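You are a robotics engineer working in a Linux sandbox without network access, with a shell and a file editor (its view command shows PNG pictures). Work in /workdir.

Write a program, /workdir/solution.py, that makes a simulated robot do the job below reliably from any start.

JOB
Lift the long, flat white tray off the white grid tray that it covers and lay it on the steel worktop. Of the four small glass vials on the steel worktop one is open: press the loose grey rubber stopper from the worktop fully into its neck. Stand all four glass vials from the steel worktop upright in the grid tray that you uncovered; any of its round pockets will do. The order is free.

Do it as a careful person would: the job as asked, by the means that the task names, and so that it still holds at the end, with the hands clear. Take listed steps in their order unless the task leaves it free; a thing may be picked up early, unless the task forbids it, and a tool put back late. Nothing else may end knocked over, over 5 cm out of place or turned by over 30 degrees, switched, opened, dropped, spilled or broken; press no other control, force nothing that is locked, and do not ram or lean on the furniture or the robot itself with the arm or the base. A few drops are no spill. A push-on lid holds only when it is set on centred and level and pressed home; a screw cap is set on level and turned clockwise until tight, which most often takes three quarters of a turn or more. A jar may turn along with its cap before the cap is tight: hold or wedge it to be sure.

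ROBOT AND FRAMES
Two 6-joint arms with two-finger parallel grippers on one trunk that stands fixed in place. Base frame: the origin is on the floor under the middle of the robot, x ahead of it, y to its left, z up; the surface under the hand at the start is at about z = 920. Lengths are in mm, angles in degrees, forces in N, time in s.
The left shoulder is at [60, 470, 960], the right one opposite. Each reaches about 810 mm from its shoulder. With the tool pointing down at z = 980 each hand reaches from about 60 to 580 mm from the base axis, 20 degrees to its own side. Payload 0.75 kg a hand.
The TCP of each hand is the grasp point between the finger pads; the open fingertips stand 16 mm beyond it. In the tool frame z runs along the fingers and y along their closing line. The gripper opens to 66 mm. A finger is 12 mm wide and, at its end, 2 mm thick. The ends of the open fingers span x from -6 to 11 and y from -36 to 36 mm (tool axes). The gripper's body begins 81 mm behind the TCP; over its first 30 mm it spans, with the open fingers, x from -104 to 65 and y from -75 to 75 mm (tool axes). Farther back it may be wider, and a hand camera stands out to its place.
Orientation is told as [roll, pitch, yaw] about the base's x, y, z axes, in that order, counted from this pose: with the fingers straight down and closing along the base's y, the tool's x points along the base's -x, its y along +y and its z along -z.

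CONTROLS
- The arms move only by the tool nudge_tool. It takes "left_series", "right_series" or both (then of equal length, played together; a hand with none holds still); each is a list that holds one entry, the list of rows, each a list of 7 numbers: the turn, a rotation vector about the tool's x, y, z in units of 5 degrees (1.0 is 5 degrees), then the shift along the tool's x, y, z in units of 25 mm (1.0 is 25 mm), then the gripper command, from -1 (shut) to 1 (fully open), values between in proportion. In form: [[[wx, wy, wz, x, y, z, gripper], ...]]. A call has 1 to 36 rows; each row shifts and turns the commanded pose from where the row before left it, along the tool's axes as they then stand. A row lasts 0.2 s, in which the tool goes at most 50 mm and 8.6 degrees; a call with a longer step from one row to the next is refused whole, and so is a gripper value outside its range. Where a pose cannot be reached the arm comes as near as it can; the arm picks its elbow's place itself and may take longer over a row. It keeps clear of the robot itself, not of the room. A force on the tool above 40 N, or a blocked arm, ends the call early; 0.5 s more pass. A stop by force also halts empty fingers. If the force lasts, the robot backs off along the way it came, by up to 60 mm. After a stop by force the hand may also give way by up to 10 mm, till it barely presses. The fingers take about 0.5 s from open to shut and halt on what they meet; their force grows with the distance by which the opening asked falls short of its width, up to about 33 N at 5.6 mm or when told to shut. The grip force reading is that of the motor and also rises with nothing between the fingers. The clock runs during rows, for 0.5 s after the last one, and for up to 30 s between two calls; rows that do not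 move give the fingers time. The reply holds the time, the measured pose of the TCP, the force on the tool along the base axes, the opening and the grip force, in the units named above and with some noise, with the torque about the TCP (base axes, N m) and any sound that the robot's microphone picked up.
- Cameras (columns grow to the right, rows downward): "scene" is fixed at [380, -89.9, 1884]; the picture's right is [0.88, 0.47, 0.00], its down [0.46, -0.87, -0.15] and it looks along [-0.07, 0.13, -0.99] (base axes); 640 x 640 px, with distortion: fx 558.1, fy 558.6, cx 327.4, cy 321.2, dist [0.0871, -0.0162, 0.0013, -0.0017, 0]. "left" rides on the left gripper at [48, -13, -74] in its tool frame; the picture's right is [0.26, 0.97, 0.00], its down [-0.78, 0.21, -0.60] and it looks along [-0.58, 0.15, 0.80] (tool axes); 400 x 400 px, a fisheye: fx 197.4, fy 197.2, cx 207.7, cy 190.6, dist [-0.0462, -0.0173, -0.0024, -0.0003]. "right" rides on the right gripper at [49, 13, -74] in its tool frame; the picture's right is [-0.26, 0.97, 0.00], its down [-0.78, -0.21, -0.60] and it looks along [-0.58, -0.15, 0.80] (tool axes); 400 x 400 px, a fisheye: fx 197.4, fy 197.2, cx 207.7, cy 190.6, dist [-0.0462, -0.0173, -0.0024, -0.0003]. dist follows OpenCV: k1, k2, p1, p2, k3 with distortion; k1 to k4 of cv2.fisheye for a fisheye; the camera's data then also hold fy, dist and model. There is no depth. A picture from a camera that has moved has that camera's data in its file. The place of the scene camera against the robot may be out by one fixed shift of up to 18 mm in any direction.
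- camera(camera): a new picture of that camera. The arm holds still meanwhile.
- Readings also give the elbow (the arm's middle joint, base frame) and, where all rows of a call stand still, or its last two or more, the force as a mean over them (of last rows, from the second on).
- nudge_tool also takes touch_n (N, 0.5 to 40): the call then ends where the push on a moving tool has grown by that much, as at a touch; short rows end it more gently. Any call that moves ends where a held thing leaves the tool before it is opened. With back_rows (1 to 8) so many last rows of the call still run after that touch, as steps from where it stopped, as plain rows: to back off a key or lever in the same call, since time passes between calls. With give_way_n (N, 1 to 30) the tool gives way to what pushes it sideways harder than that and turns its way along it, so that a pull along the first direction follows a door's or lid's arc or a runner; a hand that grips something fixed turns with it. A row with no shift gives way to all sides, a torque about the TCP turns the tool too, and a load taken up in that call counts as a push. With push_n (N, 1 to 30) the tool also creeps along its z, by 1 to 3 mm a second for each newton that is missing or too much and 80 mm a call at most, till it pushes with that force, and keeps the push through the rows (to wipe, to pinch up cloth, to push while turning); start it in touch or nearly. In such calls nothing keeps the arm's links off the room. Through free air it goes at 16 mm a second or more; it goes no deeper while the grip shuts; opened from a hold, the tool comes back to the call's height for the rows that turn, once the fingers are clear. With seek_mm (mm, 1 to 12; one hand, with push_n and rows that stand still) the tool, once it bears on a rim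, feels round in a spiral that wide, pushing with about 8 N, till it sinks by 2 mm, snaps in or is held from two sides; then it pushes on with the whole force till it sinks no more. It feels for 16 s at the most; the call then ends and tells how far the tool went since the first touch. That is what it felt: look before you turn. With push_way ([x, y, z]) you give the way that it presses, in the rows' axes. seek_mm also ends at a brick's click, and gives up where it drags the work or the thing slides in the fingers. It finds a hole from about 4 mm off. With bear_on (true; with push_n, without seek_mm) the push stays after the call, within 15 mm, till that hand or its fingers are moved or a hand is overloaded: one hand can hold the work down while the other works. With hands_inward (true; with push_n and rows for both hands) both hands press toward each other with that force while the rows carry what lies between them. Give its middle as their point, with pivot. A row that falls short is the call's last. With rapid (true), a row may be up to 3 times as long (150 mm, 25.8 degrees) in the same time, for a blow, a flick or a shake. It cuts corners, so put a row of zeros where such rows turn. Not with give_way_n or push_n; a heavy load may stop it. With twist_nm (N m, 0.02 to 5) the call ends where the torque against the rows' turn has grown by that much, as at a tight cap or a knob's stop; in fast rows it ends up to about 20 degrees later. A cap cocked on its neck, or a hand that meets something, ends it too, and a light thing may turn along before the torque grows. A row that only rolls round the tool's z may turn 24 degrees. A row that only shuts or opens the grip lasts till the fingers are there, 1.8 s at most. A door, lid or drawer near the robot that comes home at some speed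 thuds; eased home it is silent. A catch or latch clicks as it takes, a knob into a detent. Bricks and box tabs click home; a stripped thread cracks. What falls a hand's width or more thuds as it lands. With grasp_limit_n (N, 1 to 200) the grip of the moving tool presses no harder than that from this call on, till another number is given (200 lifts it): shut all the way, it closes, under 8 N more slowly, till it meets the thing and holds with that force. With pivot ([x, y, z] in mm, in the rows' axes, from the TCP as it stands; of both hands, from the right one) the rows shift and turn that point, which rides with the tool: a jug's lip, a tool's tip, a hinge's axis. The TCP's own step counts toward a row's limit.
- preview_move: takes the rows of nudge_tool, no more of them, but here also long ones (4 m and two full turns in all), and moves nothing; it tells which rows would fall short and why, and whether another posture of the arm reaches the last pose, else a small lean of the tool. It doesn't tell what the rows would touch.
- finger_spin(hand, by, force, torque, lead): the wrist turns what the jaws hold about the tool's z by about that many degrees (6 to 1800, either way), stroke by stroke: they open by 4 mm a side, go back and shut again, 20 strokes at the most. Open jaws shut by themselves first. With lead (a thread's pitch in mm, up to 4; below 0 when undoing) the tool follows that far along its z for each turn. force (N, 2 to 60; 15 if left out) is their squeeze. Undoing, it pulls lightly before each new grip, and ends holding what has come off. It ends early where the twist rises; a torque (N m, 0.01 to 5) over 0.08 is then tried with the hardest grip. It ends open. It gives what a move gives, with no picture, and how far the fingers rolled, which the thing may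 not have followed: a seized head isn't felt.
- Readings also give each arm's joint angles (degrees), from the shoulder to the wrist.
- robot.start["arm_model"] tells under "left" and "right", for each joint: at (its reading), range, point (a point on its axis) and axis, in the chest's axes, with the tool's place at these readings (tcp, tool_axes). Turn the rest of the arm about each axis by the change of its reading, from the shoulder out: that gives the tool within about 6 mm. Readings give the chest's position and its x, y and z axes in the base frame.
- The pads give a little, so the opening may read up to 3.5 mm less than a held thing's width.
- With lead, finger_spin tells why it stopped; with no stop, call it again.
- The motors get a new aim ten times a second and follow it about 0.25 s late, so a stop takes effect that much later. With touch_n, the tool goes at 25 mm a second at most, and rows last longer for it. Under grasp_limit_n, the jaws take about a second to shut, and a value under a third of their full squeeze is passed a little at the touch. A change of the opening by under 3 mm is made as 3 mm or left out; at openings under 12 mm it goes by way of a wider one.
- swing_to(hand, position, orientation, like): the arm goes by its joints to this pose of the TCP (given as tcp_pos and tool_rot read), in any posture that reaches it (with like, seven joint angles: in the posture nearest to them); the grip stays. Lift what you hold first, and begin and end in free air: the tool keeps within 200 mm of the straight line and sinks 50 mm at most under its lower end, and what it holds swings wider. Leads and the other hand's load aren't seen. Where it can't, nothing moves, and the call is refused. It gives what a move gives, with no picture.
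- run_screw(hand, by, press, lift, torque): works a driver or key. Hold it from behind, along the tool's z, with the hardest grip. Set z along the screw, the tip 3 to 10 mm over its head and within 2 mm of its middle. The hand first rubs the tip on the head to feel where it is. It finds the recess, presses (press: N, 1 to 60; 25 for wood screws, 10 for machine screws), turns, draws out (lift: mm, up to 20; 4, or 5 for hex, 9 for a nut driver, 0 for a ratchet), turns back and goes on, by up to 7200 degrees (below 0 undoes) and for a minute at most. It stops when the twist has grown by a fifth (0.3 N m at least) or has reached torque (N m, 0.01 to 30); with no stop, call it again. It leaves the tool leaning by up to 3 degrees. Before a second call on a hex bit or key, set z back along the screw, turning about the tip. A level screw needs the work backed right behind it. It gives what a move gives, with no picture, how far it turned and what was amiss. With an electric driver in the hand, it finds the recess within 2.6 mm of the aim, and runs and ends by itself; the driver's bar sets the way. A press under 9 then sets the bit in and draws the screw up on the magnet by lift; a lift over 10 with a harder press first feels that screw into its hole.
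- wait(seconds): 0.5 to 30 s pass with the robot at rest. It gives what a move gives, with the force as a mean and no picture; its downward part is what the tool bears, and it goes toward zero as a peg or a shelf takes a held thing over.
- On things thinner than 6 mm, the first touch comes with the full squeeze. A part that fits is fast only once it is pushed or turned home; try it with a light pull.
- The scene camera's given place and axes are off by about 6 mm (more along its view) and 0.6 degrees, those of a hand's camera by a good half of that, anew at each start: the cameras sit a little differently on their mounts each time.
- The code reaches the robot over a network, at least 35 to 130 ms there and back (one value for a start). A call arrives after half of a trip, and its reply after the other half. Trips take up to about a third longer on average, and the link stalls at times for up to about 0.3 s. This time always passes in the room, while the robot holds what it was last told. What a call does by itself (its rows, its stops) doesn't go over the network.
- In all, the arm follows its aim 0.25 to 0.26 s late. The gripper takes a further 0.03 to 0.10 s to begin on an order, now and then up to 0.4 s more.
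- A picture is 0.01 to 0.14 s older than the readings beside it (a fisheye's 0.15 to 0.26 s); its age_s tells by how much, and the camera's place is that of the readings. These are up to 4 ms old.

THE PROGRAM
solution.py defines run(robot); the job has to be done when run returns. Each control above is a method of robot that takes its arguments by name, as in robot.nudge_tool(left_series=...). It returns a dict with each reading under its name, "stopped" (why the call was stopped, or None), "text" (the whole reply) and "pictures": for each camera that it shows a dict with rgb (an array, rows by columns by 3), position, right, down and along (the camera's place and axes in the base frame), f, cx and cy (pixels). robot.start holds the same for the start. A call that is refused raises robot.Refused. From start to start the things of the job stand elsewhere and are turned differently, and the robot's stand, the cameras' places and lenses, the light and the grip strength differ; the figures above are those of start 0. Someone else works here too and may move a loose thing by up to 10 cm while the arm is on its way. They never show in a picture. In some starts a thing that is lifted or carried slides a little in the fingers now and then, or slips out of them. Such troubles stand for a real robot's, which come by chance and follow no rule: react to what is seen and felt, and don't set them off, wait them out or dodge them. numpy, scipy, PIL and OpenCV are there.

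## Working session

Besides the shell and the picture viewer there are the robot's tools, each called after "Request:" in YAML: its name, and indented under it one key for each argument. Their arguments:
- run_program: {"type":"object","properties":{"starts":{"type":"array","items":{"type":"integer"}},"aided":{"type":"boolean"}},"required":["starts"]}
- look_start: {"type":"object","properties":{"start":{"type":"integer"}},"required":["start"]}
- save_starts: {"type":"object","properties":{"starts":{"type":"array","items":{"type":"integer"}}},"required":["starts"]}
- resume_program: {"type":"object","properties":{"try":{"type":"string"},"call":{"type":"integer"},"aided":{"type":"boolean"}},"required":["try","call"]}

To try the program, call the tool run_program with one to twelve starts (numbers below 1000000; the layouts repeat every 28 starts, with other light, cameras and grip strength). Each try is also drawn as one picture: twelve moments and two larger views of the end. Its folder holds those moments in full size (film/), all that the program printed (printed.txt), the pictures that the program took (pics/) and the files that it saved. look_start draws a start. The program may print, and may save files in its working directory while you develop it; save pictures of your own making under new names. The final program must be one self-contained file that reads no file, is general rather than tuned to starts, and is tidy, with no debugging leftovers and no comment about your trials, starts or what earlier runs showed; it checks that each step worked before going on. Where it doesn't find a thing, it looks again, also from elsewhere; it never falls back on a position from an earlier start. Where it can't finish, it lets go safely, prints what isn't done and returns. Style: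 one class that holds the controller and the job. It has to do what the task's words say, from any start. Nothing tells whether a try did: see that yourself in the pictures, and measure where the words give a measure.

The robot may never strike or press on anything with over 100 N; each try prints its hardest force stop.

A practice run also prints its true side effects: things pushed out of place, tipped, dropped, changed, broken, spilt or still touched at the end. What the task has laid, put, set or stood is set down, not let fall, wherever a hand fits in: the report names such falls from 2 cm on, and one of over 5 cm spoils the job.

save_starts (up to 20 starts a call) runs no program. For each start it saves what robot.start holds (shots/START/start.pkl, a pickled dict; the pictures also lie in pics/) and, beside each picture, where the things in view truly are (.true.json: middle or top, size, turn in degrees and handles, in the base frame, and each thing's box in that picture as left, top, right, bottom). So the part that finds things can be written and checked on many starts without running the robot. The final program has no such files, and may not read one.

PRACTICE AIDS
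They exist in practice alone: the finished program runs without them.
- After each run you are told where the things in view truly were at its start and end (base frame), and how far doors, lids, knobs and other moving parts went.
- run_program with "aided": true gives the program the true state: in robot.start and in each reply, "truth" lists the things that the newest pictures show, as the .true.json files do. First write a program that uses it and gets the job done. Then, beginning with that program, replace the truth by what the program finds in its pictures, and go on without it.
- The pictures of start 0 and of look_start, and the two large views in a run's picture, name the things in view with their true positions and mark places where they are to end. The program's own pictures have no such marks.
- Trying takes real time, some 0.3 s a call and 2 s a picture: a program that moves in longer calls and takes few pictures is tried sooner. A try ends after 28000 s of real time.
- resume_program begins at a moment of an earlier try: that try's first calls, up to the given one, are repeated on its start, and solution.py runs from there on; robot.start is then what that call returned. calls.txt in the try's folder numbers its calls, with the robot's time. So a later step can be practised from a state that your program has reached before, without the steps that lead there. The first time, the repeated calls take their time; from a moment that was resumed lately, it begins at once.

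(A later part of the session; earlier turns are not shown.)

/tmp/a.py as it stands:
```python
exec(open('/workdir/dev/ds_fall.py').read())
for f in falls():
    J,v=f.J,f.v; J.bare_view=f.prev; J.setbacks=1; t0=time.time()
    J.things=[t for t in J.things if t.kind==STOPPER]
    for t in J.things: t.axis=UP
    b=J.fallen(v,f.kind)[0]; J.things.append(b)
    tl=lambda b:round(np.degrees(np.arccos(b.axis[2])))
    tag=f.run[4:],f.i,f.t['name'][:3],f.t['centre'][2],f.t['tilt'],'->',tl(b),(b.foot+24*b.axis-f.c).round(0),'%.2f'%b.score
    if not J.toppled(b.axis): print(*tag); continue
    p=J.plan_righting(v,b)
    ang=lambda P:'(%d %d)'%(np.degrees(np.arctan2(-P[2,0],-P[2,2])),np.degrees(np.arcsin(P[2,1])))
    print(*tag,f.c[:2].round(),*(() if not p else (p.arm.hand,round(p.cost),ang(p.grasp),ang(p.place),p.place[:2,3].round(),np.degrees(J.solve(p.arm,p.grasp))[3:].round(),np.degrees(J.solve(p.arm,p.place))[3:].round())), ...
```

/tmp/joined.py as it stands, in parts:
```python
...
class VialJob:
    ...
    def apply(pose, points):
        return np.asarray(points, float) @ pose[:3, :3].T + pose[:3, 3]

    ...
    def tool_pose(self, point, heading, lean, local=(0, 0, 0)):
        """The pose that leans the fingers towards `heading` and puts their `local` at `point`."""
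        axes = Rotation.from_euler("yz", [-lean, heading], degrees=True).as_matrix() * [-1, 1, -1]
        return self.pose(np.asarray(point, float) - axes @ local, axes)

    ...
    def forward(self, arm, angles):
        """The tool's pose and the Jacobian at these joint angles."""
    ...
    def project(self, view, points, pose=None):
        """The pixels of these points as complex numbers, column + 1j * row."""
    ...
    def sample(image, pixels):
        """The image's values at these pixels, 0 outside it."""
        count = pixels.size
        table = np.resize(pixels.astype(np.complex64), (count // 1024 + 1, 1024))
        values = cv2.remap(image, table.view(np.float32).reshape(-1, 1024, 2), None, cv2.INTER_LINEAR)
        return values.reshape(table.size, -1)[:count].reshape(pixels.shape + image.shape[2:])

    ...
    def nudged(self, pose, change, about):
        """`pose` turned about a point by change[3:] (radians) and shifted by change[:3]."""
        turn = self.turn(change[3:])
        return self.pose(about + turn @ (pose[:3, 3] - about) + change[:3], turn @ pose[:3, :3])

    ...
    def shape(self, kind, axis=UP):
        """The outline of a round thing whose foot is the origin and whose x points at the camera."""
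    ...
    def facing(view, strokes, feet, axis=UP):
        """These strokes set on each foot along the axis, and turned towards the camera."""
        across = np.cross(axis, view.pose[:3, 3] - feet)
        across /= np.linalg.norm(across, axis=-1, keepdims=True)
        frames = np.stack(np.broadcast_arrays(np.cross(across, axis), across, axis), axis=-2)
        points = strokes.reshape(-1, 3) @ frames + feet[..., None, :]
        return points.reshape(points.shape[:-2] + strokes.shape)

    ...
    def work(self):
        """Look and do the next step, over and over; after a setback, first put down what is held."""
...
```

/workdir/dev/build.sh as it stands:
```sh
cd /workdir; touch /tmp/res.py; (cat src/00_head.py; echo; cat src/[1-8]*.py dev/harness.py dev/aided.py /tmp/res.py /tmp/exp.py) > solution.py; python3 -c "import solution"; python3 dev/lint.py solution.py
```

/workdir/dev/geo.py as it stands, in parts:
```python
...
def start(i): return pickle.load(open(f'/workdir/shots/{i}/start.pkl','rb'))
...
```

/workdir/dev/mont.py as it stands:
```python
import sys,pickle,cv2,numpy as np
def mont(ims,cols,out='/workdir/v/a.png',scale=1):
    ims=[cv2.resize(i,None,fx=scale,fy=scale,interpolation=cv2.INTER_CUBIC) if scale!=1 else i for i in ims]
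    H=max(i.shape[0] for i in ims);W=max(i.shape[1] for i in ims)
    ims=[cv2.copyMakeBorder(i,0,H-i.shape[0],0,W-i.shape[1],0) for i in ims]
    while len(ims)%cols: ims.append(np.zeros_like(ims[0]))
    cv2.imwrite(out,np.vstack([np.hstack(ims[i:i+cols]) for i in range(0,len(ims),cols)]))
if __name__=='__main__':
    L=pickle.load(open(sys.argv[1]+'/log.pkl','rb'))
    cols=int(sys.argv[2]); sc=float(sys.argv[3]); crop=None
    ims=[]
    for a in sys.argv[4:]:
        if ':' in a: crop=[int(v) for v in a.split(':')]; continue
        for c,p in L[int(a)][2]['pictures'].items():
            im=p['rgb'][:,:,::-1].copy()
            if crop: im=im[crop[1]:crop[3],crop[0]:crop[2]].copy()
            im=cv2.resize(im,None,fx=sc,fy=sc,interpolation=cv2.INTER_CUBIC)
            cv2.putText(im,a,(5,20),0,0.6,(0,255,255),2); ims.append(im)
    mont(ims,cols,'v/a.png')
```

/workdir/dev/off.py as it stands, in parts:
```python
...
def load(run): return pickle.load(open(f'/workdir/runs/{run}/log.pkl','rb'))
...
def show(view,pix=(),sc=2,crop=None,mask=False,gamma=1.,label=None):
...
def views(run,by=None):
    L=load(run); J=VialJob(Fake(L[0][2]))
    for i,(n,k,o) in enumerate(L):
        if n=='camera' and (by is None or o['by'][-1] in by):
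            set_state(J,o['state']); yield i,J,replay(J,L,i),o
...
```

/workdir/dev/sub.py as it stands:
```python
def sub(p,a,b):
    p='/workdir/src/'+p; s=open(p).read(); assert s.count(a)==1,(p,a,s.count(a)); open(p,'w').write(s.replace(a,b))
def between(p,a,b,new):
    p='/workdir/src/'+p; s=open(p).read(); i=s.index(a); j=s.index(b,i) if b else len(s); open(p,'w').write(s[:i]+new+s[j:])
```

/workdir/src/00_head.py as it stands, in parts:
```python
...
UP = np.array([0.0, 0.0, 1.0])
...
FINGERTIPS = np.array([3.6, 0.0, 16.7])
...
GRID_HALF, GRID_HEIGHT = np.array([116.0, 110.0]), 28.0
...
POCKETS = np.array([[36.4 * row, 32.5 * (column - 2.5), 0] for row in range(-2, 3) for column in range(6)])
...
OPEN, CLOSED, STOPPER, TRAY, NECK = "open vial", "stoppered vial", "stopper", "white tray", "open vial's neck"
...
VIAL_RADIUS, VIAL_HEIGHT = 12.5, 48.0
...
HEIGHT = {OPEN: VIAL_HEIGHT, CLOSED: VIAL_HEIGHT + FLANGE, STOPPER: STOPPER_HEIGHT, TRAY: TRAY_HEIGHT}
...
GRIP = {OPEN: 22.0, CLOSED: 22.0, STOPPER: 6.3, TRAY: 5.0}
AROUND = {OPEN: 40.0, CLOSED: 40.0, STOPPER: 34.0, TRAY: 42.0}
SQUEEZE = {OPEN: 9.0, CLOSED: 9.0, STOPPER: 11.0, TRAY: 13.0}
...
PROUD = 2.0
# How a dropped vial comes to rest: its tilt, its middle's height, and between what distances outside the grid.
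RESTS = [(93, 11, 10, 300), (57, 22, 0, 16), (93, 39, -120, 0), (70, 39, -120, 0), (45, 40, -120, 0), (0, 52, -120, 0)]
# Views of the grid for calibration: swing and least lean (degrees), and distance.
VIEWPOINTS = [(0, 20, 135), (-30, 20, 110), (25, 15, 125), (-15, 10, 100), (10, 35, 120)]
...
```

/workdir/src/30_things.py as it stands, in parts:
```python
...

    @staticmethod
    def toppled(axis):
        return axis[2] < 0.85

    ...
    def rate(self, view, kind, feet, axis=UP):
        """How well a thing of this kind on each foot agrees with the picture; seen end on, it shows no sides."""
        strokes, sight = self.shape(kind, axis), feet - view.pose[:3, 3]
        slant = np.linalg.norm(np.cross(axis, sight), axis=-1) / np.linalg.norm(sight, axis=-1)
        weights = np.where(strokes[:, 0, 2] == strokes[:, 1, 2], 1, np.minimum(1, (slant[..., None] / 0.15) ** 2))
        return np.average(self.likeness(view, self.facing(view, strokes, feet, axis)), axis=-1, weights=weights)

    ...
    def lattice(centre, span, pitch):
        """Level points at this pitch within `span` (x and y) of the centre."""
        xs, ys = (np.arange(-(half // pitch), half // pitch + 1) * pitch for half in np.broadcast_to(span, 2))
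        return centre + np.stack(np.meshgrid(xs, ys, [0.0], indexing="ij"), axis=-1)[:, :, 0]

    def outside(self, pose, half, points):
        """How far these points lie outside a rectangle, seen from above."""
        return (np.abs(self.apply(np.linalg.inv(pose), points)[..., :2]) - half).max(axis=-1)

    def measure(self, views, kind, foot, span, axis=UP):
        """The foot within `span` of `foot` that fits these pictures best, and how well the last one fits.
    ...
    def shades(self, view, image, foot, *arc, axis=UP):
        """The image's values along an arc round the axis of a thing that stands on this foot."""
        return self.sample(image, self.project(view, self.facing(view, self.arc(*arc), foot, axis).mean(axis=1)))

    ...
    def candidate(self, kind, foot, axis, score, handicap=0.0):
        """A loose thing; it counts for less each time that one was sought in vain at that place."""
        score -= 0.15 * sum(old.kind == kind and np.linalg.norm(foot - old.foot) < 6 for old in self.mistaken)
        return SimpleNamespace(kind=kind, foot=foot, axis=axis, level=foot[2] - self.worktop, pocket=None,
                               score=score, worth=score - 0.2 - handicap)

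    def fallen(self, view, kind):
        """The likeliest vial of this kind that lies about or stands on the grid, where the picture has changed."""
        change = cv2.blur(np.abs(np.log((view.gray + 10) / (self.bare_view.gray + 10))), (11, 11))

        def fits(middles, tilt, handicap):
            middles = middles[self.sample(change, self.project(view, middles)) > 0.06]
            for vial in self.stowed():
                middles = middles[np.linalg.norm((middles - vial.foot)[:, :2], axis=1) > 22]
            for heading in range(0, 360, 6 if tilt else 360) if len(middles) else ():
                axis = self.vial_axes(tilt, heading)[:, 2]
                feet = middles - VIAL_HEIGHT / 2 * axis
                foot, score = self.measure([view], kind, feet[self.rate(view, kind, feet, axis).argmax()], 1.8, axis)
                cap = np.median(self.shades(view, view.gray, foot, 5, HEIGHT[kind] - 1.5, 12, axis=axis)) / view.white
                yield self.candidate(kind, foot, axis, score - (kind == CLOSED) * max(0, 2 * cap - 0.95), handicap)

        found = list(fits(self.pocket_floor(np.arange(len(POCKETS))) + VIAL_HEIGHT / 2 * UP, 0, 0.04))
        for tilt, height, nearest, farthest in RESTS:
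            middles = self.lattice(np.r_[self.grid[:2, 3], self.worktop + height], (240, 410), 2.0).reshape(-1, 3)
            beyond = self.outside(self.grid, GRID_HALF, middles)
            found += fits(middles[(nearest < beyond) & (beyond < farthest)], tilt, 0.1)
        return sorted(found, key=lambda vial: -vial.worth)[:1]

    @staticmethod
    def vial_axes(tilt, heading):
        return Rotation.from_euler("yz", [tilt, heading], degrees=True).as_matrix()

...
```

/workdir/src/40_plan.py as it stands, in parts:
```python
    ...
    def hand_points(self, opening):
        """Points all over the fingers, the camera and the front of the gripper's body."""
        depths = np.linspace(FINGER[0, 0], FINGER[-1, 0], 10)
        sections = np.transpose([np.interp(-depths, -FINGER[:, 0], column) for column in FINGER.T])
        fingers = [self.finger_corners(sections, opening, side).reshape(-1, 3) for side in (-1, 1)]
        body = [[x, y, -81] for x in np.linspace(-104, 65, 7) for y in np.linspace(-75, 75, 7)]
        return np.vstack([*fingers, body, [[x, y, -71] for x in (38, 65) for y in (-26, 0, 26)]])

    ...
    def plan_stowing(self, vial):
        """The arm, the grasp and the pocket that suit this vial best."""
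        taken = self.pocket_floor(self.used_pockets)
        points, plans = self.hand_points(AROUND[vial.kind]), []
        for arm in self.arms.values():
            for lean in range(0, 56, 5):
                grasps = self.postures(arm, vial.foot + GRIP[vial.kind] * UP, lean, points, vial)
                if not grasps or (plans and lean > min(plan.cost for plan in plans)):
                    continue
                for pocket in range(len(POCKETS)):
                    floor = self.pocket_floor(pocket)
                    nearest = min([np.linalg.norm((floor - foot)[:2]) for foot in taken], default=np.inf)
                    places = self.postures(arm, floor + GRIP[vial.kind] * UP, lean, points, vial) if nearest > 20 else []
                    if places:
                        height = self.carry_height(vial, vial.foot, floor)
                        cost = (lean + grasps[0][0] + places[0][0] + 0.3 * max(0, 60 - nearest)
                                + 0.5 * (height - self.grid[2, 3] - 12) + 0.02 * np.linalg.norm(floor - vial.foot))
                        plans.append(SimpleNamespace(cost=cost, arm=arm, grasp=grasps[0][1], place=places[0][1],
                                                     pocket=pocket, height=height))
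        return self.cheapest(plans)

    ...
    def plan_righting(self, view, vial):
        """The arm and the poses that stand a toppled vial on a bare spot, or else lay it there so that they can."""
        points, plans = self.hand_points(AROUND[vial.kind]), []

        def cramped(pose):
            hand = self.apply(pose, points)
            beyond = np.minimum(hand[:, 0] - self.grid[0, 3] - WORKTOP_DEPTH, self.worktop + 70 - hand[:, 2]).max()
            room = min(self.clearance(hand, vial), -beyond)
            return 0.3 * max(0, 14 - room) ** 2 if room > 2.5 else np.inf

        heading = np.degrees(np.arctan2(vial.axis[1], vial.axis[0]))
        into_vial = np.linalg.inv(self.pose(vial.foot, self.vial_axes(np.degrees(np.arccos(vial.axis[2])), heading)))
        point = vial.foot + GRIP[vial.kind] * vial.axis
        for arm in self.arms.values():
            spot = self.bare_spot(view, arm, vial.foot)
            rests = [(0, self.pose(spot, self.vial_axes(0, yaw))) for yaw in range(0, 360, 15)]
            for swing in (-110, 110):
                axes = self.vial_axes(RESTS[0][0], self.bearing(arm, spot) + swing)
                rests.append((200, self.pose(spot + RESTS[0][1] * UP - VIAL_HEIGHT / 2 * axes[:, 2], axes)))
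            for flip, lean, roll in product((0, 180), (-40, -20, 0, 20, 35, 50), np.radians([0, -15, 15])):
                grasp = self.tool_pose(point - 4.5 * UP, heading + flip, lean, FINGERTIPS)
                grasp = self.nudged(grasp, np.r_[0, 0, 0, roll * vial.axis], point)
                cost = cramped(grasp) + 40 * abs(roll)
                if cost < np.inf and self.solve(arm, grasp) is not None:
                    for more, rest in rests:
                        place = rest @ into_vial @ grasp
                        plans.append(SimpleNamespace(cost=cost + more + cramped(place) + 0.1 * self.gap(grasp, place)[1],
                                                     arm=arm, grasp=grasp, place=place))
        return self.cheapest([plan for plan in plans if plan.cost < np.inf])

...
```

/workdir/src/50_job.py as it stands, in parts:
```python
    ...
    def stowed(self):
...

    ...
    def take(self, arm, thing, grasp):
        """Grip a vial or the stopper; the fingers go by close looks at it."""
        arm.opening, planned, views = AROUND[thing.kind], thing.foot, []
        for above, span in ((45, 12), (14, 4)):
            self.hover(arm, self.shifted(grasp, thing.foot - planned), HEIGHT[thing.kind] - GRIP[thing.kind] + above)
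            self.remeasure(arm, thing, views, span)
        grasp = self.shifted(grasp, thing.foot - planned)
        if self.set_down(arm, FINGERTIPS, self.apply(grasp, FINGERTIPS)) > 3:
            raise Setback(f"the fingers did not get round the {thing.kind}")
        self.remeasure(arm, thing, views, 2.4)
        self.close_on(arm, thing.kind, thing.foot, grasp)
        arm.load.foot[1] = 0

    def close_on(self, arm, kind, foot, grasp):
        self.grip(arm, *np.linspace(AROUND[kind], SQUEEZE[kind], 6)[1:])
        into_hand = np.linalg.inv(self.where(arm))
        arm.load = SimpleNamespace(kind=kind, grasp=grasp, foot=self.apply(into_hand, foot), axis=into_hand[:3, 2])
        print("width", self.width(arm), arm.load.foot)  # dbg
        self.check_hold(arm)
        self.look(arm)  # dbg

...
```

```bash
cd /workdir; cat > /tmp/e.py <<'E'
exec(open('dev/sub.py').read())
between('30_things.py','    def fallen(self','    @staticmethod\n    def vial_axes','''    def fallen(self, view, kind):
        """The likeliest vial of this kind that lies about or stands on the grid, where the picture has changed."""
        change = cv2.blur(np.abs(np.log((view.gray + 10) / (self.bare_view.gray + 10))), (11, 11))
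        found = []
        for tilt, height, nearest, farthest in RESTS:
            in_pocket = height < GRID_HEIGHT + VIAL_HEIGHT / 2 and not tilt
            places = POCKETS if in_pocket else self.lattice(np.zeros(3), (240, 410), 2).reshape(-1, 3)
            middles = self.apply(self.grid, places + (height - GRID_HEIGHT) * UP)
            middles = middles[self.sample(change, self.project(view, middles)) > 0.06]
            for vial in self.stowed():
                middles = middles[np.linalg.norm((middles - vial.foot)[:, :2], axis=1) > 22]
            for heading in range(0, 360, 6 if tilt else 360):
                axis = self.vial_axes(tilt, heading)[:, 2]
                ends = middles + np.multiply.outer([-0.5, 0.5], VIAL_HEIGHT * axis)[:, None]
                beyond = self.outside(self.grid, GRID_HALF, ends).min(axis=0)
                feet = ends[0, (nearest < beyond) & (beyond < farthest)]
                if len(feet):
                    foot, score = self.measure([view], kind, feet[self.rate(view, kind, feet, axis).argmax()], 1.8, axis)
                    cap = np.median(self.shades(view, view.gray, foot, 5, HEIGHT[kind] - 1.5, 12, axis=axis))
                    score -= 2 * max(0, cap / view.white - 0.48 + 0.1 * axis[2]) * (kind == CLOSED)
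                    found.append(self.candidate(kind, foot, axis, score, 0.04 if in_pocket else 0.1))
        return sorted(found, key=lambda vial: -vial.worth)[:1]

''')
between('00_head.py','# How a dropped','# Views of','''# How a dropped vial may rest: its tilt, its middle's height, and from and to how far its ends lie outside the grid.
RESTS = [(93, 11, 4, 300), (57, 22, -20, 0), (93, 39, -120, -8), (70, 39, -120, -8), (45, 40, -120, -8),
         (0, 36, -120, 0), (0, 52, -120, 0)]
# The fingers' opening around a toppled vial, which may lie close beside something.
NARROW = 32.0
''')
sub('40_plan.py','''        points, plans = self.hand_points(AROUND[vial.kind]), []

        def cramped''','''        points, plans = self.hand_points(NARROW), []

        def cramped''')
sub('40_plan.py','np.radians([0, -15, 15])','np.radians([0, -10, 10, -20, 20])')
sub('40_plan.py','grasp = self.tool_pose(point - 4.5 * UP,','grasp = self.tool_pose(point - (4.5 - 5 * abs(roll)) * UP,')
sub('50_job.py','''        arm.opening, planned, views = AROUND[thing.kind], thing.foot, []
''','''        arm.opening, planned, views = NARROW if self.toppled(thing.axis) else AROUND[thing.kind], thing.foot, []
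''')
sub('50_job.py','np.linspace(AROUND[kind], SQUEEZE[kind], 6)','np.linspace(arm.opening, SQUEEZE[kind], 6)')
E
python3 /tmp/e.py; python3 /tmp/a.py | cut -c1-150
```

```text
start0 131 sto 942.0 57 -> 57 [ 0.  2.  0.] 0.63 [438. -64.] 1.3s
start0 159 sto 931.0 93 -> 93 [-0.  0.  0.] 0.71 [ 536.  256.] left 215 (0 0) (0 0) [ 526.  353.] [-0. 85.  6.] [  -0.   78. -110.] 0.7s
start0 186 sto 931.0 93 -> 93 [-0.  1.  0.] 0.67 [ 375. -224.] right 23 (-40 0) (52 0) [ 521. -148.] [   4.  119.    7.] [-65.  24.  80.] 0.8s
start0 214 gla 931.0 95 -> 93 [ 2. -1.  0.] 0.48 [ 343. -162.] right 286 (0 19) (0 19) [ 524. -149.] [ 20.  78. -21.] [ -9.  61. 117.] 0.6s
start12 124 gla 931.0 95 -> 93 [ 0.  2.  0.] 0.60 [ 417. -111.] right 212 (0 0) (0 0) [ 530. -226.] [  0.  83.  21.] [  -0.   86. -110.] 0.7s
start12 152 sto 931.0 94 -> 93 [ 0.  0.  0.] 0.67 [ 469.  192.] left 227 (-20 0) (-19 0) [ 528.  247.] [   4.   50.  169.] [-20.  75. -97.] 1.4s
start12 179 sto 931.0 93 -> 93 [ 0.  1.  0.] 0.66 [ 375. -166.] right 212 (0 0) (0 0) [ 330. -286.] [  0.  74.   8.] [  -0.   67. -110.] 0.9s
start12 207 sto 931.0 93 -> 93 [ 1.  1.  0.] 0.80 [ 531. -134.] right 221 (20 0) (19 0) [ 530. -203.] [-5. 61. 15.] [-18. 104. 114.] 0.7s
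start20 131 sto 931.0 93 -> 93 [ 1. -1.  0.] 0.73 [ 382. -191.] right 210 (0 0) (0 0) [ 388. -288.] [ 0. 73. -1.] [  -0.   69. -110.] 1.0s
start20 157 sto 931.0 93 -> 93 [ 0. -0.  0.] 0.73 [459. -91.] right 229 (20 0) (19 0) [ 368. -285.] [-9. 59. 26.] [-18.  79. 125.] 1.3s
start20 188 sto 931.0 93 -> 93 [ 0. -0.  0.] 0.74 [ 487.  188.] left 255 (0 -9) (0 -9) [ 528.  412.] [ 10.  78.  16.] [ -4.  64. 113.] 1.0s
start20 215 gla 931.0 94 -> 93 [ 0.  1.  0.] 0.66 [ 395. -129.] right 206 (0 0) (0 0) [ 368. -288.] [ -0.  79. -38.] [  -0.   68. -110.] 1.0s
start3 120 sto 931.0 94 -> 93 [-1. -1.  0.] 0.74 [ 377. -117.] right 210 (0 0) (0 0) [ 350. -226.] [-0. 78. -6.] [  -0.   69. -110.] 1.1s
start3 152 gla 953.0 50 -> 93 [-16. -43. -22.] 0.68 [383. -67.] right 210 (0 0) (0 0) [ 370. -226.] [-0. 78. -4.] [  -0.   70. -110.] 1.4s
start3 152 sto 931.0 94 -> 93 [ 0. -1.  0.] 0.69 [ 367. -110.] right 210 (0 0) (0 0) [ 370. -226.] [-0. 78. -5.] [  -0.   70. -110.] 1.4s
start3 179 sto 931.0 93 -> 93 [ 0. -0.  0.] 0.72 [462. -90.] right 229 (19 0) (19 0) [ 370. -223.] [-13.  62.  40.] [-18.  81. 124.] 1.0s
start3 202 sto 931.0 93 -> 93 [ 1.  0.  0.] 0.74 [ 487.  184.] 1.0s
start7 128 sto 931.0 93 -> 93 [ 0. -1.  0.] 0.66 [ 366. -205.] right 211 (0 0) (0 0) [ 320. -288.] [  0.  71.   5.] [  -0.   66. -110.] 1.0s
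start7 157 sto 931.0 93 -> 93 [ 0. -1.  0.] 0.84 [ 504.  204.] left 210 (0 0) (0 0) [ 506.  408.] [  0.  85.   7.] [  -0.   75. -110.] 0.8s
start7 186 sto 931.0 93 -> 93 [ 1. -1.  0.] 0.70 [462. -97.] right 215 (0 0) (0 0) [ 321. -291.] [  0.  91.  19.] [   0.   66.  110.] 1.2s
start7 213 gla 931.0 95 -> 93 [ 2. -0.  0.] 0.56 [ 500. -147.] right 209 (0 0) (0 0) [ 321. -291.] [  0.  91.  24.] [   0.   66.  110.] 0.8s
start1 123 sto 956.0 0 -> 0 [ 0.  1.  0.] 0.77
start1 155 sto 956.0 0 -> 0 [ 1. -1.  0.] 0.73
start1 181 sto 956.0 0 -> 0 [-1.  0.  0.] 0.73
start1 214 gla 972.0 0 -> 0 [-2.  8.  0.] 0.52
start10 122 sto 956.0 0 -> 0 [-1.  0.  0.] 0.70
start10 151 sto 960.0 45 -> 45 [ 2. -0.  0.] 0.50 [ 359. -122.] right 6 (0 0) (45 0) [ 364. -396.] [ -0.  81. -17.] [  56.   54. -106.] 1.9s
start10 178 gla 956.0 0 -> 0 [ 3. -1.  0.] 0.65
start10 205 sto 972.0 9 -> 93 [ -4.  -4. -13.] 0.53 [ 496. -140.] right 23 (-40 0) (53 0) [ 368. -384.] [  40.   46.  112.] [-32. 104. 144.] 1.7s
start16 122 sto 931.0 94 -> 93 [ 1. -0.  0.] 0.72 [ 509.  216.] left 211 (0 0) (0 0) [ 483.  349.] [  0.  84.   5.] [  -0.   74. -110.] 0.8s
start16 152 sto 958.0 94 -> 93 [-1. -0.  1.] 0.67 [353. -15.] left 23 (-39 0) (52 0) [ 483.  344.] [  40.   55.  107.] [-48.  92. 121.] 1.8s
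start16 183 sto 956.0 0 -> 0 [-1. -0.  0.] 0.81
start16 211 gla 931.0 94 -> 93 [ 0.  1.  0.] 0.57 [ 467. -106.] right 23 (-40 0) (53 0) [ 346. -283.] [  43.   44.  107.] [-25. 114. 151.] 0.7s
start23 125 gla 959.0 73 -> 70 [-1.  2.  0.] 0.62 [ 350.   31.] left 16 (-20 0) (50 0) [ 488.  391.] [  12.   61.  144.] [-43.  97. 124.] 1.5s
start23 151 sto 956.0 0 -> 0 [-1.  1.  0.] 0.72
start23 177 sto 956.0 0 -> 0 [-2. -1.  0.] 0.67
start23 207 sto 931.0 93 -> 93 [ 1. -1.  0.] 0.53 [515. -40.] right 252 (35 0) (35 0) [ 359. -233.] [-23.  49.  42.] [-28.  89. 131.] 0.8s
start5 135 sto 956.0 0 -> 0 [-0.  2.  0.] 0.71
start5 161 gla 931.0 95 -> 93 [ 1. -0.  0.] 0.45 [ 299. -117.] right 43 (-39 0) (52 0) [ 345. -304.] [  49.   33.  102.] [-33. 105. 143.] 0.9s
start5 189 sto 931.0 93 -> 57 [-1.  3. 11.] 0.39 [429. -80.] right 34 (1 -16) (57 0) [ 335. -310.] [-11.  68. -43.] [-79.  50. 120.] 1.4s
start5 217 sto 931.0 93 -> 93 [-0.  1.  0.] 0.72 [ 522. -106.] right 219 (-20 0) (-19 0) [ 353. -318.] [   4.   61.  167.] [ 17.  77.  52.] 0.9s
```

```bash
cd /workdir; cat > /tmp/e.py <<'E'
exec(open('dev/sub.py').read())
sub('00_head.py','(93, 11, 4, 300)','(93, 11, -2, 300)')
between('40_plan.py','        point = vial.foot + GRIP[vial.kind] * vial.axis','        for arm in','')
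between('40_plan.py','            for flip, lean, roll in','                if cost < np.inf and','''            for along, flip, lean, roll in product((21, 13), (0, 180), (-40, -20, 0, 20, 35, 50), (0, -10, 10, -20, 20)):
                point = vial.foot + along * vial.axis
                grasp = self.tool_pose(point - (4.5 - 0.09 * abs(roll)) * UP, heading + flip, lean, FINGERTIPS)
                grasp = self.nudged(grasp, np.r_[0, 0, 0, np.radians(roll) * vial.axis], point)
                cost = cramped(grasp) + 0.7 * abs(roll) - 3 * along
''')
E
python3 /tmp/e.py; python3 /tmp/a.py | cut -c1-150 | grep -E "start0 131|start3 202|start5 189|start20 188"
cat > /tmp/exp_rec.py <<'E'
class Dropper(Aided):
    drop_at=None; drops=0
    def stow(self,vial,plan):
        self.armed=self.drops<3 and self.rng.random()<0.8
        try: return super().stow(vial,plan)
        finally: self.armed=False; self.drop_at=None
    def hover(self,arm,pose,height):
        if arm.load and getattr(self,'armed',0):
            self.armed=False; self.drops+=1; self.drop_at=self.rng.choice([0.01,self.rng.uniform(2,25),self.rng.uniform(25,110),self.rng.uniform(25,110)]); print('DROP',round(self.drop_at))
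        return super().hover(arm,pose,height)
    def send(self,arm,aims,grips=None,**o):
        if self.drop_at is not None and len(aims)>8:
            feet=np.array([self.apply(self.forward(arm,q)[0],arm.load.foot) for q in aims])
            d=np.linalg.norm((feet-feet[-1])[:,:2],axis=1)
            k=max(3,min(int(np.argmax(d<=self.drop_at)),len(aims)-2)); self.drop_at=None
            grips=[arm.opening]*k+[28.]*(len(aims)-k)
        return super().send(arm,aims,grips,**o)
def experiment(robot):
    import sys,io,contextlib
    class Tee(io.StringIO):
        def write(s,t): return super().write(t if t in('\n',' ') or not s.getvalue().endswith('\n') else '%d '%(len(robot.log)-1)+t)
    buf=Tee(); buf.write('\n')
    J=Dropper(robot); J.rng=np.random.default_rng(int(abs(robot.start['left_tcp_pos'][0])*1000)+1)
    try:
        with contextlib.redirect_stdout(buf): J.work()
    finally:
        open('out.txt','w').write(buf.getvalue()); seen=set()
        for l in buf.getvalue().split('\n'):
            b=l.partition(' ')[2]
            if b.startswith(('Setback','STOPPED','TIPPED g','TIPPED s','Not done','LOST','GRID','DROP','stood')) and b[:50] not in seen and 'limit at 40' not in b: seen.add(b[:50]); print(l[:80])
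E
cp /tmp/exp_rec.py /tmp/exp.py; : > /tmp/res.py; sh dev/build.sh
```

```text
start0 131 sto 942.0 57 -> 93 [ -1.  -2. -11.] 0.67 [438. -64.] 1.2s
start20 188 sto 931.0 93 -> 93 [ 0. -0.  0.] 0.74 [ 487.  188.] left 191 (0 -9) (0 -9) [ 528.  411.] [ 10.  78.  16.] [ -4.  64. 114.] 1.0s
start3 202 sto 931.0 93 -> 93 [ 1.  0.  0.] 0.74 [ 487.  184.] 1.0s
start5 189 sto 931.0 93 -> 93 [-0. -1.  0.] 0.69 [429. -80.] right -30 (49 0) (-42 0) [ 338. -304.] [  53.   73. -103.] [-45.  73. -60.] 1.3s
```

Request:
run_program:
  starts: [0,3,12,20]
  aided: true

```text
start 0: the program ran to its end; ended at 719 s after 386 calls; force stops 0; side effects: spare vial tipped; glass vial was let fall 4 cm into its place; picture: runs/050_start0/film.png
truly, at the start (base frame, mm): flat white tray middle [430.0, 50.0, 957.0], turned -90.0 degrees; steel worktop top [427.0, 197.0, 920.0], turned -90.0 degrees; glass vial middle [328.0, -199.0, 944.0], turned 172.0 degrees; side grid tray middle [430.0, 50.0, 934.0], turned -90.0 degrees; stoppered vial middle [530.0, 250.0, 944.0], turned -90.0 degrees; stoppered vial middle [520.0, -150.0, 944.0], turned -90.0 degrees; stoppered vial middle [360.0, -250.0, 944.0], turned -90.0 degrees; rubber stopper middle [330.0, -150.0, 925.0], turned -90.0 degrees; rubber stopper middle [360.0, -250.0, 966.0], turned -90.0 degrees; rubber stopper middle [520.0, -150.0, 966.0], turned -90.0 degrees; rubber stopper middle [530.0, 250.0, 966.0], turned -90.0 degrees
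truly, at the end (base frame, mm): flat white tray middle [360.0, 392.0, 929.0], turned -90.0 degrees; steel worktop top [427.0, 197.0, 920.0], turned -90.0 degrees; glass vial middle [441.0, -36.0, 960.0], turned 98.0 degrees; side grid tray middle [430.0, 50.0, 934.0], turned -90.0 degrees; stoppered vial middle [530.0, 250.0, 944.0], turned -90.0 degrees; stoppered vial middle [520.0, -150.0, 944.0], turned -90.0 degrees; stoppered vial middle [360.0, -250.0, 944.0], turned -90.0 degrees; rubber stopper middle [360.0, -250.0, 966.0], turned -90.0 degrees; rubber stopper middle [330.0, -150.0, 925.0], turned -90.0 degrees; rubber stopper middle [530.0, 250.0, 966.0], turned -90.0 degrees; rubber stopper middle [520.0, -150.0, 966.0], turned -90.0 degrees
truly, parts that move: lane stop peg slides from 0 (shut) to 25 (open) mm: 0 at the start, 0 to 0 on the way, 0 at the end; main switch turns from 0 (shut) to 60 (open) degrees: 60 at the start, 60 to 60 on the way, 60 at the end; infeed switch turns from 0 (shut) to 60 (open) degrees: 0 at the start, 0 to 0 on the way, 0 at the end
123 DROP 74
124 Setback: the open vial is not in the fingers
130 TIPPED glass vial [369.0, -84.0, 931.0] 94
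158 stood 0.21233020840509198
166 TIPPED glass vial [526.0, -228.0, 931.0] 95
195 stood -2.4492729953575463
202 TIPPED glass vial [527.0, -311.0, 931.0] 95
233 stood -2.0950437729309215
241 TIPPED glass vial [528.0, -230.0, 931.0] 95
269 stood -3.2650959841037093
277 TIPPED glass vial [447.0, -251.0, 931.0] 95
280 Setback: the open vial is not where it was
310 stood 3.4959424098174168
346 DROP 0
354 TIPPED glass vial [441.0, -36.0, 960.0] 56
386 Not done: only 0 of the four vials stand in the grid
386 Not done: the stopper is not pressed home

start 3: the program ran to its end; ended at 1372 s after 794 calls; force stops 1, the hardest at 40 N; side effects: none; picture: runs/050_start3/film.png
truly, at the start (base frame, mm): flat white tray middle [430.0, 50.0, 957.0], turned -90.0 degrees; steel worktop top [426.0, 197.0, 920.0], turned -90.0 degrees; glass vial middle [440.0, -212.0, 944.0], turned 170.0 degrees; side grid tray middle [430.0, 50.0, 934.0], turned -90.0 degrees; stoppered vial middle [530.0, 250.0, 944.0], turned -90.0 degrees; stoppered vial middle [520.0, -150.0, 944.0], turned -90.0 degrees; stoppered vial middle [360.0, -250.0, 944.0], turned -90.0 degrees; rubber stopper middle [360.0, -250.0, 966.0], turned -90.0 degrees; rubber stopper middle [330.0, -150.0, 925.0], turned -90.0 degrees; rubber stopper middle [520.0, -150.0, 966.0], turned -90.0 degrees; rubber stopper middle [530.0, 250.0, 966.0], turned -90.0 degrees
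truly, at the end (base frame, mm): flat white tray middle [361.0, 371.0, 929.0], turned -90.0 degrees; steel worktop top [426.0, 197.0, 920.0], turned -90.0 degrees; glass vial middle [358.0, -31.0, 956.0], turned -144.0 degrees; side grid tray middle [430.0, 50.0, 934.0], turned -90.0 degrees; stoppered vial middle [430.0, 132.0, 956.0], turned -108.0 degrees; stoppered vial middle [430.0, -32.0, 956.0], turned -75.0 degrees; stoppered vial middle [502.0, -32.0, 956.0], turned -81.0 degrees; rubber stopper middle [358.0, -31.0, 978.0], turned -83.0 degrees; rubber stopper middle [430.0, 132.0, 978.0], turned -108.0 degrees; rubber stopper middle [430.0, -32.0, 978.0], turned -75.0 degrees
truly, parts that move: lane stop peg slides from 0 (shut) to 25 (open) mm: 0 at the start, 0 to 0 on the way, 0 at the end; infeed switch turns from 0 (shut) to 60 (open) degrees: 0 at the start, 0 to 0 on the way, 0 at the end; main switch turns from 0 (shut) to 60 (open) degrees: 60 at the start, 60 to 60 on the way, 60 at the end
120 DROP 5
121 Setback: the open vial is not in the fingers
128 TIPPED glass vial [352.0, -20.0, 959.0] 69
131 Setback: the open vial is not where it was
169 stood 6.4448609307673905
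176 TIPPED glass vial [413.0, -155.0, 931.0] 95
206 stood -0.45103065653086105
213 TIPPED glass vial [431.0, -251.0, 931.0] 95
250 stood -0.5164249788333564
258 TIPPED glass vial [410.0, -148.0, 931.0] 95
286 stood 1.8174134192347537
316 DROP 95
324 TIPPED glass vial [428.0, -132.0, 931.0] 95
352 stood -2.860969502461103
360 TIPPED glass vial [429.0, -231.0, 931.0] 95
388 stood 2.5564727189334917
414 DROP 25
422 TIPPED glass vial [428.0, -111.0, 931.0] 95
450 stood -1.8879314200547697
458 TIPPED glass vial [391.0, -189.0, 931.0] 95
486 stood 0.33750570357210563
493 TIPPED glass vial [430.0, -310.0, 931.0] 95
528 stood 0.7315226890702888

start 12: the program ran to its end; ended at 498 s after 287 calls; force stops 0; side effects: spare vial tipped; spare vial was dropped, not set down; glass vial was let fall 7 cm into its place; picture: runs/050_start12/film.png
truly, at the start (base frame, mm): flat white tray middle [430.0, 50.0, 957.0], turned -90.0 degrees; steel worktop top [426.0, 197.0, 920.0], turned -90.0 degrees; glass vial middle [444.0, -212.0, 944.0], turned 69.0 degrees; side grid tray middle [430.0, 50.0, 934.0], turned -90.0 degrees; stoppered vial middle [530.0, 250.0, 944.0], turned -90.0 degrees; stoppered vial middle [520.0, -150.0, 944.0], turned -90.0 degrees; stoppered vial middle [360.0, -250.0, 944.0], turned -90.0 degrees; rubber stopper middle [360.0, -250.0, 966.0], turned -90.0 degrees; rubber stopper middle [330.0, -150.0, 925.0], turned -90.0 degrees; rubber stopper middle [520.0, -150.0, 966.0], turned -90.0 degrees; rubber stopper middle [530.0, 250.0, 966.0], turned -90.0 degrees
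truly, at the end (base frame, mm): flat white tray middle [363.0, 410.0, 929.0], turned -90.0 degrees; steel worktop top [426.0, 197.0, 920.0], turned -90.0 degrees; glass vial middle [480.0, -133.0, 931.0], turned 130.0 degrees; side grid tray middle [430.0, 50.0, 934.0], turned -90.0 degrees; stoppered vial middle [530.0, 250.0, 944.0], turned -90.0 degrees; stoppered vial middle [520.0, -150.0, 944.0], turned -90.0 degrees; stoppered vial middle [360.0, -250.0, 944.0], turned -90.0 degrees; rubber stopper middle [360.0, -250.0, 966.0], turned -90.0 degrees; rubber stopper middle [330.0, -150.0, 925.0], turned -90.0 degrees; rubber stopper middle [530.0, 250.0, 966.0], turned -90.0 degrees; rubber stopper middle [520.0, -150.0, 966.0], turned -90.0 degrees
truly, parts that move: lane stop peg slides from 0 (shut) to 25 (open) mm: 0 at the start, 0 to 0 on the way, 0 at the end; infeed switch turns from 0 (shut) to 60 (open) degrees: 0 at the start, 0 to 0 on the way, 0 at the end; main switch turns from 0 (shut) to 60 (open) degrees: 60 at the start, 60 to 60 on the way, 60 at the end
105 Setback: the open vial is not where it was
130 DROP 13
131 Setback: the open vial is not in the fingers
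237 stood 0.8953161104383298
262 DROP 82
268 TIPPED glass vial [480.0, -133.0, 931.0] 95
287 Not done: only 0 of the four vials stand in the grid
287 Not done: the stopper is not pressed home

start 20: the program ran to its end; ended at 1363 s after 780 calls; force stops 0; side effects: out vial tipped; spare vial tipped; out vial was dropped, not set down; picture: runs/050_start20/film.png
truly, at the start (base frame, mm): flat white tray middle [430.0, 50.0, 957.0], turned -90.0 degrees; steel worktop top [427.0, 197.0, 920.0], turned -90.0 degrees; glass vial middle [313.0, -214.0, 944.0], turned -47.0 degrees; side grid tray middle [430.0, 50.0, 934.0], turned -90.0 degrees; stoppered vial middle [530.0, 250.0, 944.0], turned -90.0 degrees; stoppered vial middle [520.0, -150.0, 944.0], turned -90.0 degrees; stoppered vial middle [360.0, -250.0, 944.0], turned -90.0 degrees; rubber stopper middle [360.0, -250.0, 966.0], turned -90.0 degrees; rubber stopper middle [330.0, -150.0, 925.0], turned -90.0 degrees; rubber stopper middle [520.0, -150.0, 966.0], turned -90.0 degrees; rubber stopper middle [530.0, 250.0, 966.0], turned -90.0 degrees
truly, at the end (base frame, mm): flat white tray middle [361.0, 369.0, 929.0], turned -90.0 degrees; steel worktop top [427.0, 197.0, 920.0], turned -90.0 degrees; glass vial middle [427.0, -252.0, 931.0], turned 56.0 degrees; side grid tray middle [430.0, 50.0, 934.0], turned -90.0 degrees; stoppered vial middle [434.0, 172.0, 931.0], turned -118.0 degrees; stoppered vial middle [356.0, -32.0, 956.0], turned -57.0 degrees; stoppered vial middle [430.0, -33.0, 956.0], turned -77.0 degrees; rubber stopper middle [328.0, -143.0, 926.0], turned -105.0 degrees; rubber stopper middle [356.0, -32.0, 978.0], turned -57.0 degrees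; rubber stopper middle [414.0, 184.0, 930.0], turned -118.0 degrees; rubber stopper middle [430.0, -33.0, 978.0], turned -76.0 degrees
truly, parts that move: lane stop peg slides from 0 (shut) to 25 (open) mm: 0 at the start, 0 to 0 on the way, 0 at the end; infeed switch turns from 0 (shut) to 60 (open) degrees: 0 at the start, 0 to 0 on the way, 0 at the end; outfeed switch turns from 0 (shut) to 60 (open) degrees: 0 at the start, 0 to 0 on the way, 0 at the end
119 DROP 101
120 Setback: the open vial is not in the fingers
127 TIPPED glass vial [323.0, -90.0, 931.0] 94
159 stood -1.3109631403456206
166 TIPPED glass vial [408.0, -149.0, 931.0] 94
196 stood 0.34046835137462494
203 TIPPED glass vial [447.0, -252.0, 931.0] 94
230 stood -0.5826713578247791
237 TIPPED glass vial [407.0, -148.0, 931.0] 95
269 stood -1.0873497435694617
276 TIPPED glass vial [447.0, -250.0, 931.0] 95
304 stood -2.008238851224178
311 TIPPED glass vial [408.0, -148.0, 931.0] 95
340 stood -0.9830622923529972
347 TIPPED glass vial [445.0, -250.0, 931.0] 95
375 stood -1.105858615150396
408 stood -0.946108404568804
440 stood -0.9030353938945836
447 TIPPED glass vial [407.0, -149.0, 931.0] 95
459 Setback: the open vial is not where it was
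511 stood -2.408783129832841
518 TIPPED glass vial [427.0, -252.0, 931.0] 95
528 Setback: the fingers did not get round the open vial
555 DROP 81
556 Setback: the stoppered vial is not in the fingers
563 TIPPED stoppered vial [444.0, -92.0, 931.0] 93
592 stood -0.6599568658884891
599 TIPPED stoppered vial [407.0, -169.0, 931.0] 93
626 stood 1.2996589618327334
653 DROP 42
660 TIPPED stoppered vial [434.0, 172.0, 931.0] 93
776 Setback: no loose open vial or stoppered vial was found
778 Setback: neither arm has a free way to a vial
780 Not done: only 2 of the four vials stand in the grid
780 Not done: the stopper is not pressed home
```

```bash
cd /workdir; for s in 0 12 20; do echo == $s; grep -E "survey|right |measured|Setback|width|stow" runs/050_start$s/out.txt | cut -c1-140 | awk -v s=$s '(s==0 && $1>276)||(s==12&&$1>130)||(s==20&&$1>370&&$1<530)' | sed 's/stoppered [0-9,-]* 0...; //g; s/  */ /g' | head -48; done
```

```text
== 0
277 survey stopper 325,-146 0.84; open vial 439,-232 0.55;
277 stow open vial [ 439.4 -231.8 920.01] right 0 8
280 measured open vial [ 6. -2.2 0. ] 0.16
280 Setback: the open vial is not where it was
284 survey stopper 326,-146 0.84; open vial 441,-223 0.57 L12;
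284 right open vial [ 440.59 -223.44 932.26] [ 0.1 -0.99 -0.05] right -38 [-0.07 0.64 -0.77] [ 0.77 -0.21 -0.6 ]
288 measured open vial [ 1.6 0.2 0. ] 0.57
291 measured open vial [ 0. -0.2 0. ] 0.56
298 measured open vial [ 0.6 0. 0. ] 0.58
299 width 19.9 [24.29 -0.05 25.79]
318 survey stopper 325,-146 0.85; open vial 522,-226 0.82; stoppered 355,-246 0.82;
318 stow open vial [ 522.4 -225.8 920.01] right 0 9
321 measured open vial [ 0.2 -1. 0. ] 0.01
321 Setback: the open vial is not where it was
325 survey stopper 325,-146 0.84; open vial 558,-144 0.81;
325 stow open vial [ 558. -144.4 920.01] right 12 41
328 measured open vial [ 1.2 1.2 0. ] 0.75
331 measured open vial [ 0.4 0. 0. ] 0.7
339 measured open vial [ 0. 0. 0.2] 0.42
340 width 21.6 [ 10.16 0.47 35.87]
347 Setback: the open vial is not in the fingers
354 survey stopper 325,-146 0.84; open vial 458,-56 0.58 L40;
354 right open vial [457.66 -56.16 960.26] [ 0.1 0.99 -0.05] left -39 [-0.07 -0.64 -0.77] [ 0.69 0.4 -0.6 ]
358 measured open vial [ 4.4 1. 0. ] 0.42
358 Setback: the open vial is not where it was
363 survey stopper 325,-146 0.84; open vial 464,-57 0.54 L40;
363 right open vial [463.87 -56.56 960.26] [-0.1 0.99 -0.05] left -38 [ 0.07 -0.64 -0.77] [ 0.69 0.4 -0.6 ]
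367 measured open vial [ 4.8 1.6 0. ] 0.41
367 Setback: the open vial is not where it was
372 survey stopper 325,-146 0.84; open vial 437,-34 0.53 L40;
372 right open vial [436.58 -33.52 960.26] [-0.81 0.59 -0.05] left -27 [ 0.62 -0.45 -0.64] [ 0.18 -0.66 -0.73]
375 measured open vial [ 1.2 0.4 0. ] 0.33
375 Setback: the open vial is not where it was
379 survey stopper 325,-146 0.85; open vial 449,-32 0.54 L40;
379 right open vial [448.6 -32.15 960.26] [-0.99 0.1 -0.05] right -37 [ 0.64 -0.07 -0.77] [ 0.21 0.77 -0.6 ]
382 measured open vial [ 2.6 0. 0. ] 0.32
382 Setback: the open vial is not where it was
386 survey stopper 325,-146 0.84; open vial 462,-27 0.47 L12;
== 12
131 Setback: the open vial is not in the fingers
138 survey stopper 331,-147 0.85; open vial 356,-56 0.60 L40;
138 right open vial [355.71 -55.62 959.9 ] [ 0.21 0.98 -0.05] right 143 [ 0. 0. -1.] [ 0. 0. -1.]
141 measured open vial [ 0.2 -6.6 0. ] 0.39
144 measured open vial [ 0. -0.8 -0.6] 0.39
150 measured open vial [-0.2 -0.4 0. ] 0.29
150 Setback: the open vial is not where it was
155 survey stopper 331,-147 0.86; open vial 356,-56 0.59 L40;
155 right open vial [355.51 -55.82 959.9 ] [ 0.21 0.98 -0.05] right 143 [ 0. 0. -1.] [ 0. 0. -1.]
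158 measured open vial [ 1.2 -6. 0. ] 0.35
161 measured open vial [-1.2 -1.2 -0.2] 0.38
168 measured open vial [-0.2 -0.2 0. ] 0.26
168 Setback: the open vial is not where it was
174 survey stopper 331,-147 0.85; open vial 356,-56 0.59 L40;
174 right open vial [355.51 -55.82 959.9 ] [ 0.21 0.98 -0.05] right 143 [ 0. 0. -1.] [ 0. 0. -1.]
177 measured open vial [ 0.4 -6.8 0. ] 0.39
180 measured open vial [ 0. -0.2 -0.4] 0.35
186 measured open vial [-0.4 -0.2 -0.2] 0.23
186 Setback: the open vial is not where it was
192 survey stopper 331,-147 0.85; open vial 356,-56 0.59 L40;
192 right open vial [355.71 -55.62 959.9 ] [ 0.21 0.98 -0.05] right 143 [ 0. 0. -1.] [ 0. 0. -1.]
195 measured open vial [-0.2 -6.4 0. ] 0.42
198 measured open vial [ 0.4 -1. 0. ] 0.45
205 measured open vial [ 0. 0. -0.4] 0.21
205 Setback: the open vial is not where it was
211 survey stopper 331,-147 0.86; open vial 356,-56 0.59 L40;
211 right open vial [355.71 -55.82 959.9 ] [ 0.21 0.98 -0.05] right 143 [ 0. 0. -1.] [ 0. 0. -1.]
214 measured open vial [ 0.2 -6.2 0. ] 0.37
217 measured open vial [-0.6 -0.6 -0.4] 0.41
224 measured open vial [-0.2 0. 0.2] 0.39
225 width 22.1 [ 24.68 0.49 9.33]
245 survey stopper 331,-147 0.85; open vial 538,-233 0.79; stoppered 522,-148 0.72;
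245 stow open vial [ 538.2 -233. 919.64] right 0 22
248 measured open vial [ 2.4 -1. 0. ] 0.51
251 measured open vial [ 0.6 -0.2 -0.2] 0.62
255 measured open vial [-0.4 -0.2 0.6] 0.75
256 width 21.4 [ 3.08 -0.52 37.65]
263 Setback: the open vial is not in the fingers
268 survey stopper 331,-147 0.85; open vial 462,-145 0.57 L12;
268 right open vial [ 461.51 -144.52 931.9 ] [ 0.81 0.59 -0.05] right 167 [ 0.28 0.2 -0.94] [ 0.04 -0.34 -0.94]
271 measured open vial [ 1. -1. 0.] 0.5
274 measured open vial [ 1. 0.6 0. ] 0.43
282 measured open vial [ 0.2 0. -0.4] 0.28
282 Setback: the open vial is not where it was
287 survey stopper 331,-147 0.85; open vial 497,-115 0.45 L12;
== 20
382 survey stopper 325,-141 0.79; open vial 424,-161 0.64 L12;
382 right open vial [ 424.39 -161.06 931.76] [-0.81 0.59 -0.05] right 138 [ 0. 0. -1.] [-0. 0. -1.]
385 measured open vial [ 3.8 -0.2 0. ] 0.6
388 measured open vial [ 0. -0.4 0. ] 0.57
394 measured open vial [ 0. -0.4 0.4] 0.48
395 width 20.3 [ 24.27 0.44 9.66]
415 survey stopper 325,-141 0.79; open vial 464,-264 0.50 L12;
415 right open vial [ 463.59 -263.81 931.76] [-0.81 0.59 -0.05] right 138 [ 0. 0. -1.] [ 0. -0. -1.]
418 measured open vial [ 4.2 1.2 0. ] 0.63
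421 measured open vial [ 0.4 -0.4 0.2] 0.72
428 measured open vial [ 0.4 -0.2 0.2] 0.54
429 width 20.6 [ 24.53 0.15 9.87]
447 survey stopper 325,-141 0.79; open vial 424,-162 0.61 L12;
447 right open vial [ 424.19 -161.86 931.76] [-0.81 0.59 -0.05] right 138 [ 0. 0. -1.] [ 0. -0. -1.]
450 measured open vial [ 3.4 -0.4 0. ] 0.53
453 measured open vial [-0.2 0.2 -0.2] 0.54
459 measured open vial [ 0. -0.2 0.4] 0.38
459 Setback: the open vial is not where it was
464 survey stopper 326,-142 0.78; open vial 388,-137 0.53 L12;
464 right open vial [ 388.23 -137.4 931.76] [ 0.86 -0.5 -0.05] right 143 [ 0. 0. -1.] [ 0. 0. -1.]
467 measured open vial [ 2. -0.2 0. ] 0.45
470 measured open vial [-0.2 0.6 0. ] 0.51
479 measured open vial [ 0. -0.8 -0.4] 0.34
479 Setback: the open vial is not where it was
484 survey stopper 325,-142 0.78; open vial 427,-163 0.47 L12;
484 right open vial [ 427.18 -162.87 931.76] [-0.81 0.59 -0.05] right 138 [ 0. 0. -1.] [ 0. -0. -1.]
487 measured open vial [ 0.4 0.6 0. ] 0.53
490 measured open vial [ 0.2 -0.2 0. ] 0.52
499 measured open vial [ 0. -0.2 0.2] 0.46
500 width 20.3 [24.6 -0.52 6.53]
518 survey stopper 325,-141 0.78; open vial 444,-265 0.49 L12;
518 right open vial [ 443.78 -264.94 931.76] [-0.81 0.59 -0.05] right 6 [ 0.62 -0.45 -0.64] [-0.34 0.59 -0.73]
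522 measured open vial [ 4.6 1.8 0. ] 0.63
525 measured open vial [-0.2 -0.6 -0.4] 0.49
528 Setback: the fingers did not get round the open vial
```

```bash
cd /workdir; cat > /tmp/a.py <<'E'
exec(open('/workdir/dev/off.py').read())
ims=[]
for run,calls in (('050_start0',(288,298,358,375)),('050_start12',(141,150,271,282)),('050_start20',(450,459,470,479,525,569,578,583))):
    for i,J,v,o in views(run):
        if i not in calls or not v.arm: continue
        b=[t for t in J.things if J.toppled(t.axis)]
        if not b: continue
        b=b[0]; foot,sc=J.measure([v],b.kind,b.foot,6,b.axis)
        P=J.project(v,J.facing(v,J.shape(b.kind,b.axis),foot,b.axis).mean(1)); c=P.mean()
        ims.append(show(v,[P],sc=2,crop=[c.real-80,c.imag-80,c.real+80,c.imag+80],label='%s %d %.2f'%(run[9:],i,sc))[:320,:320])
ims=[cv2.resize(i,(320,320)) for i in ims]
while len(ims)%4: ims.append(ims[0]*0)
cv2.imwrite('v/a.png',np.vstack([np.hstack(ims[i:i+4]) for i in range(0,len(ims),4)]))
E
python3 /tmp/a.py
```

```text
(no output)
```

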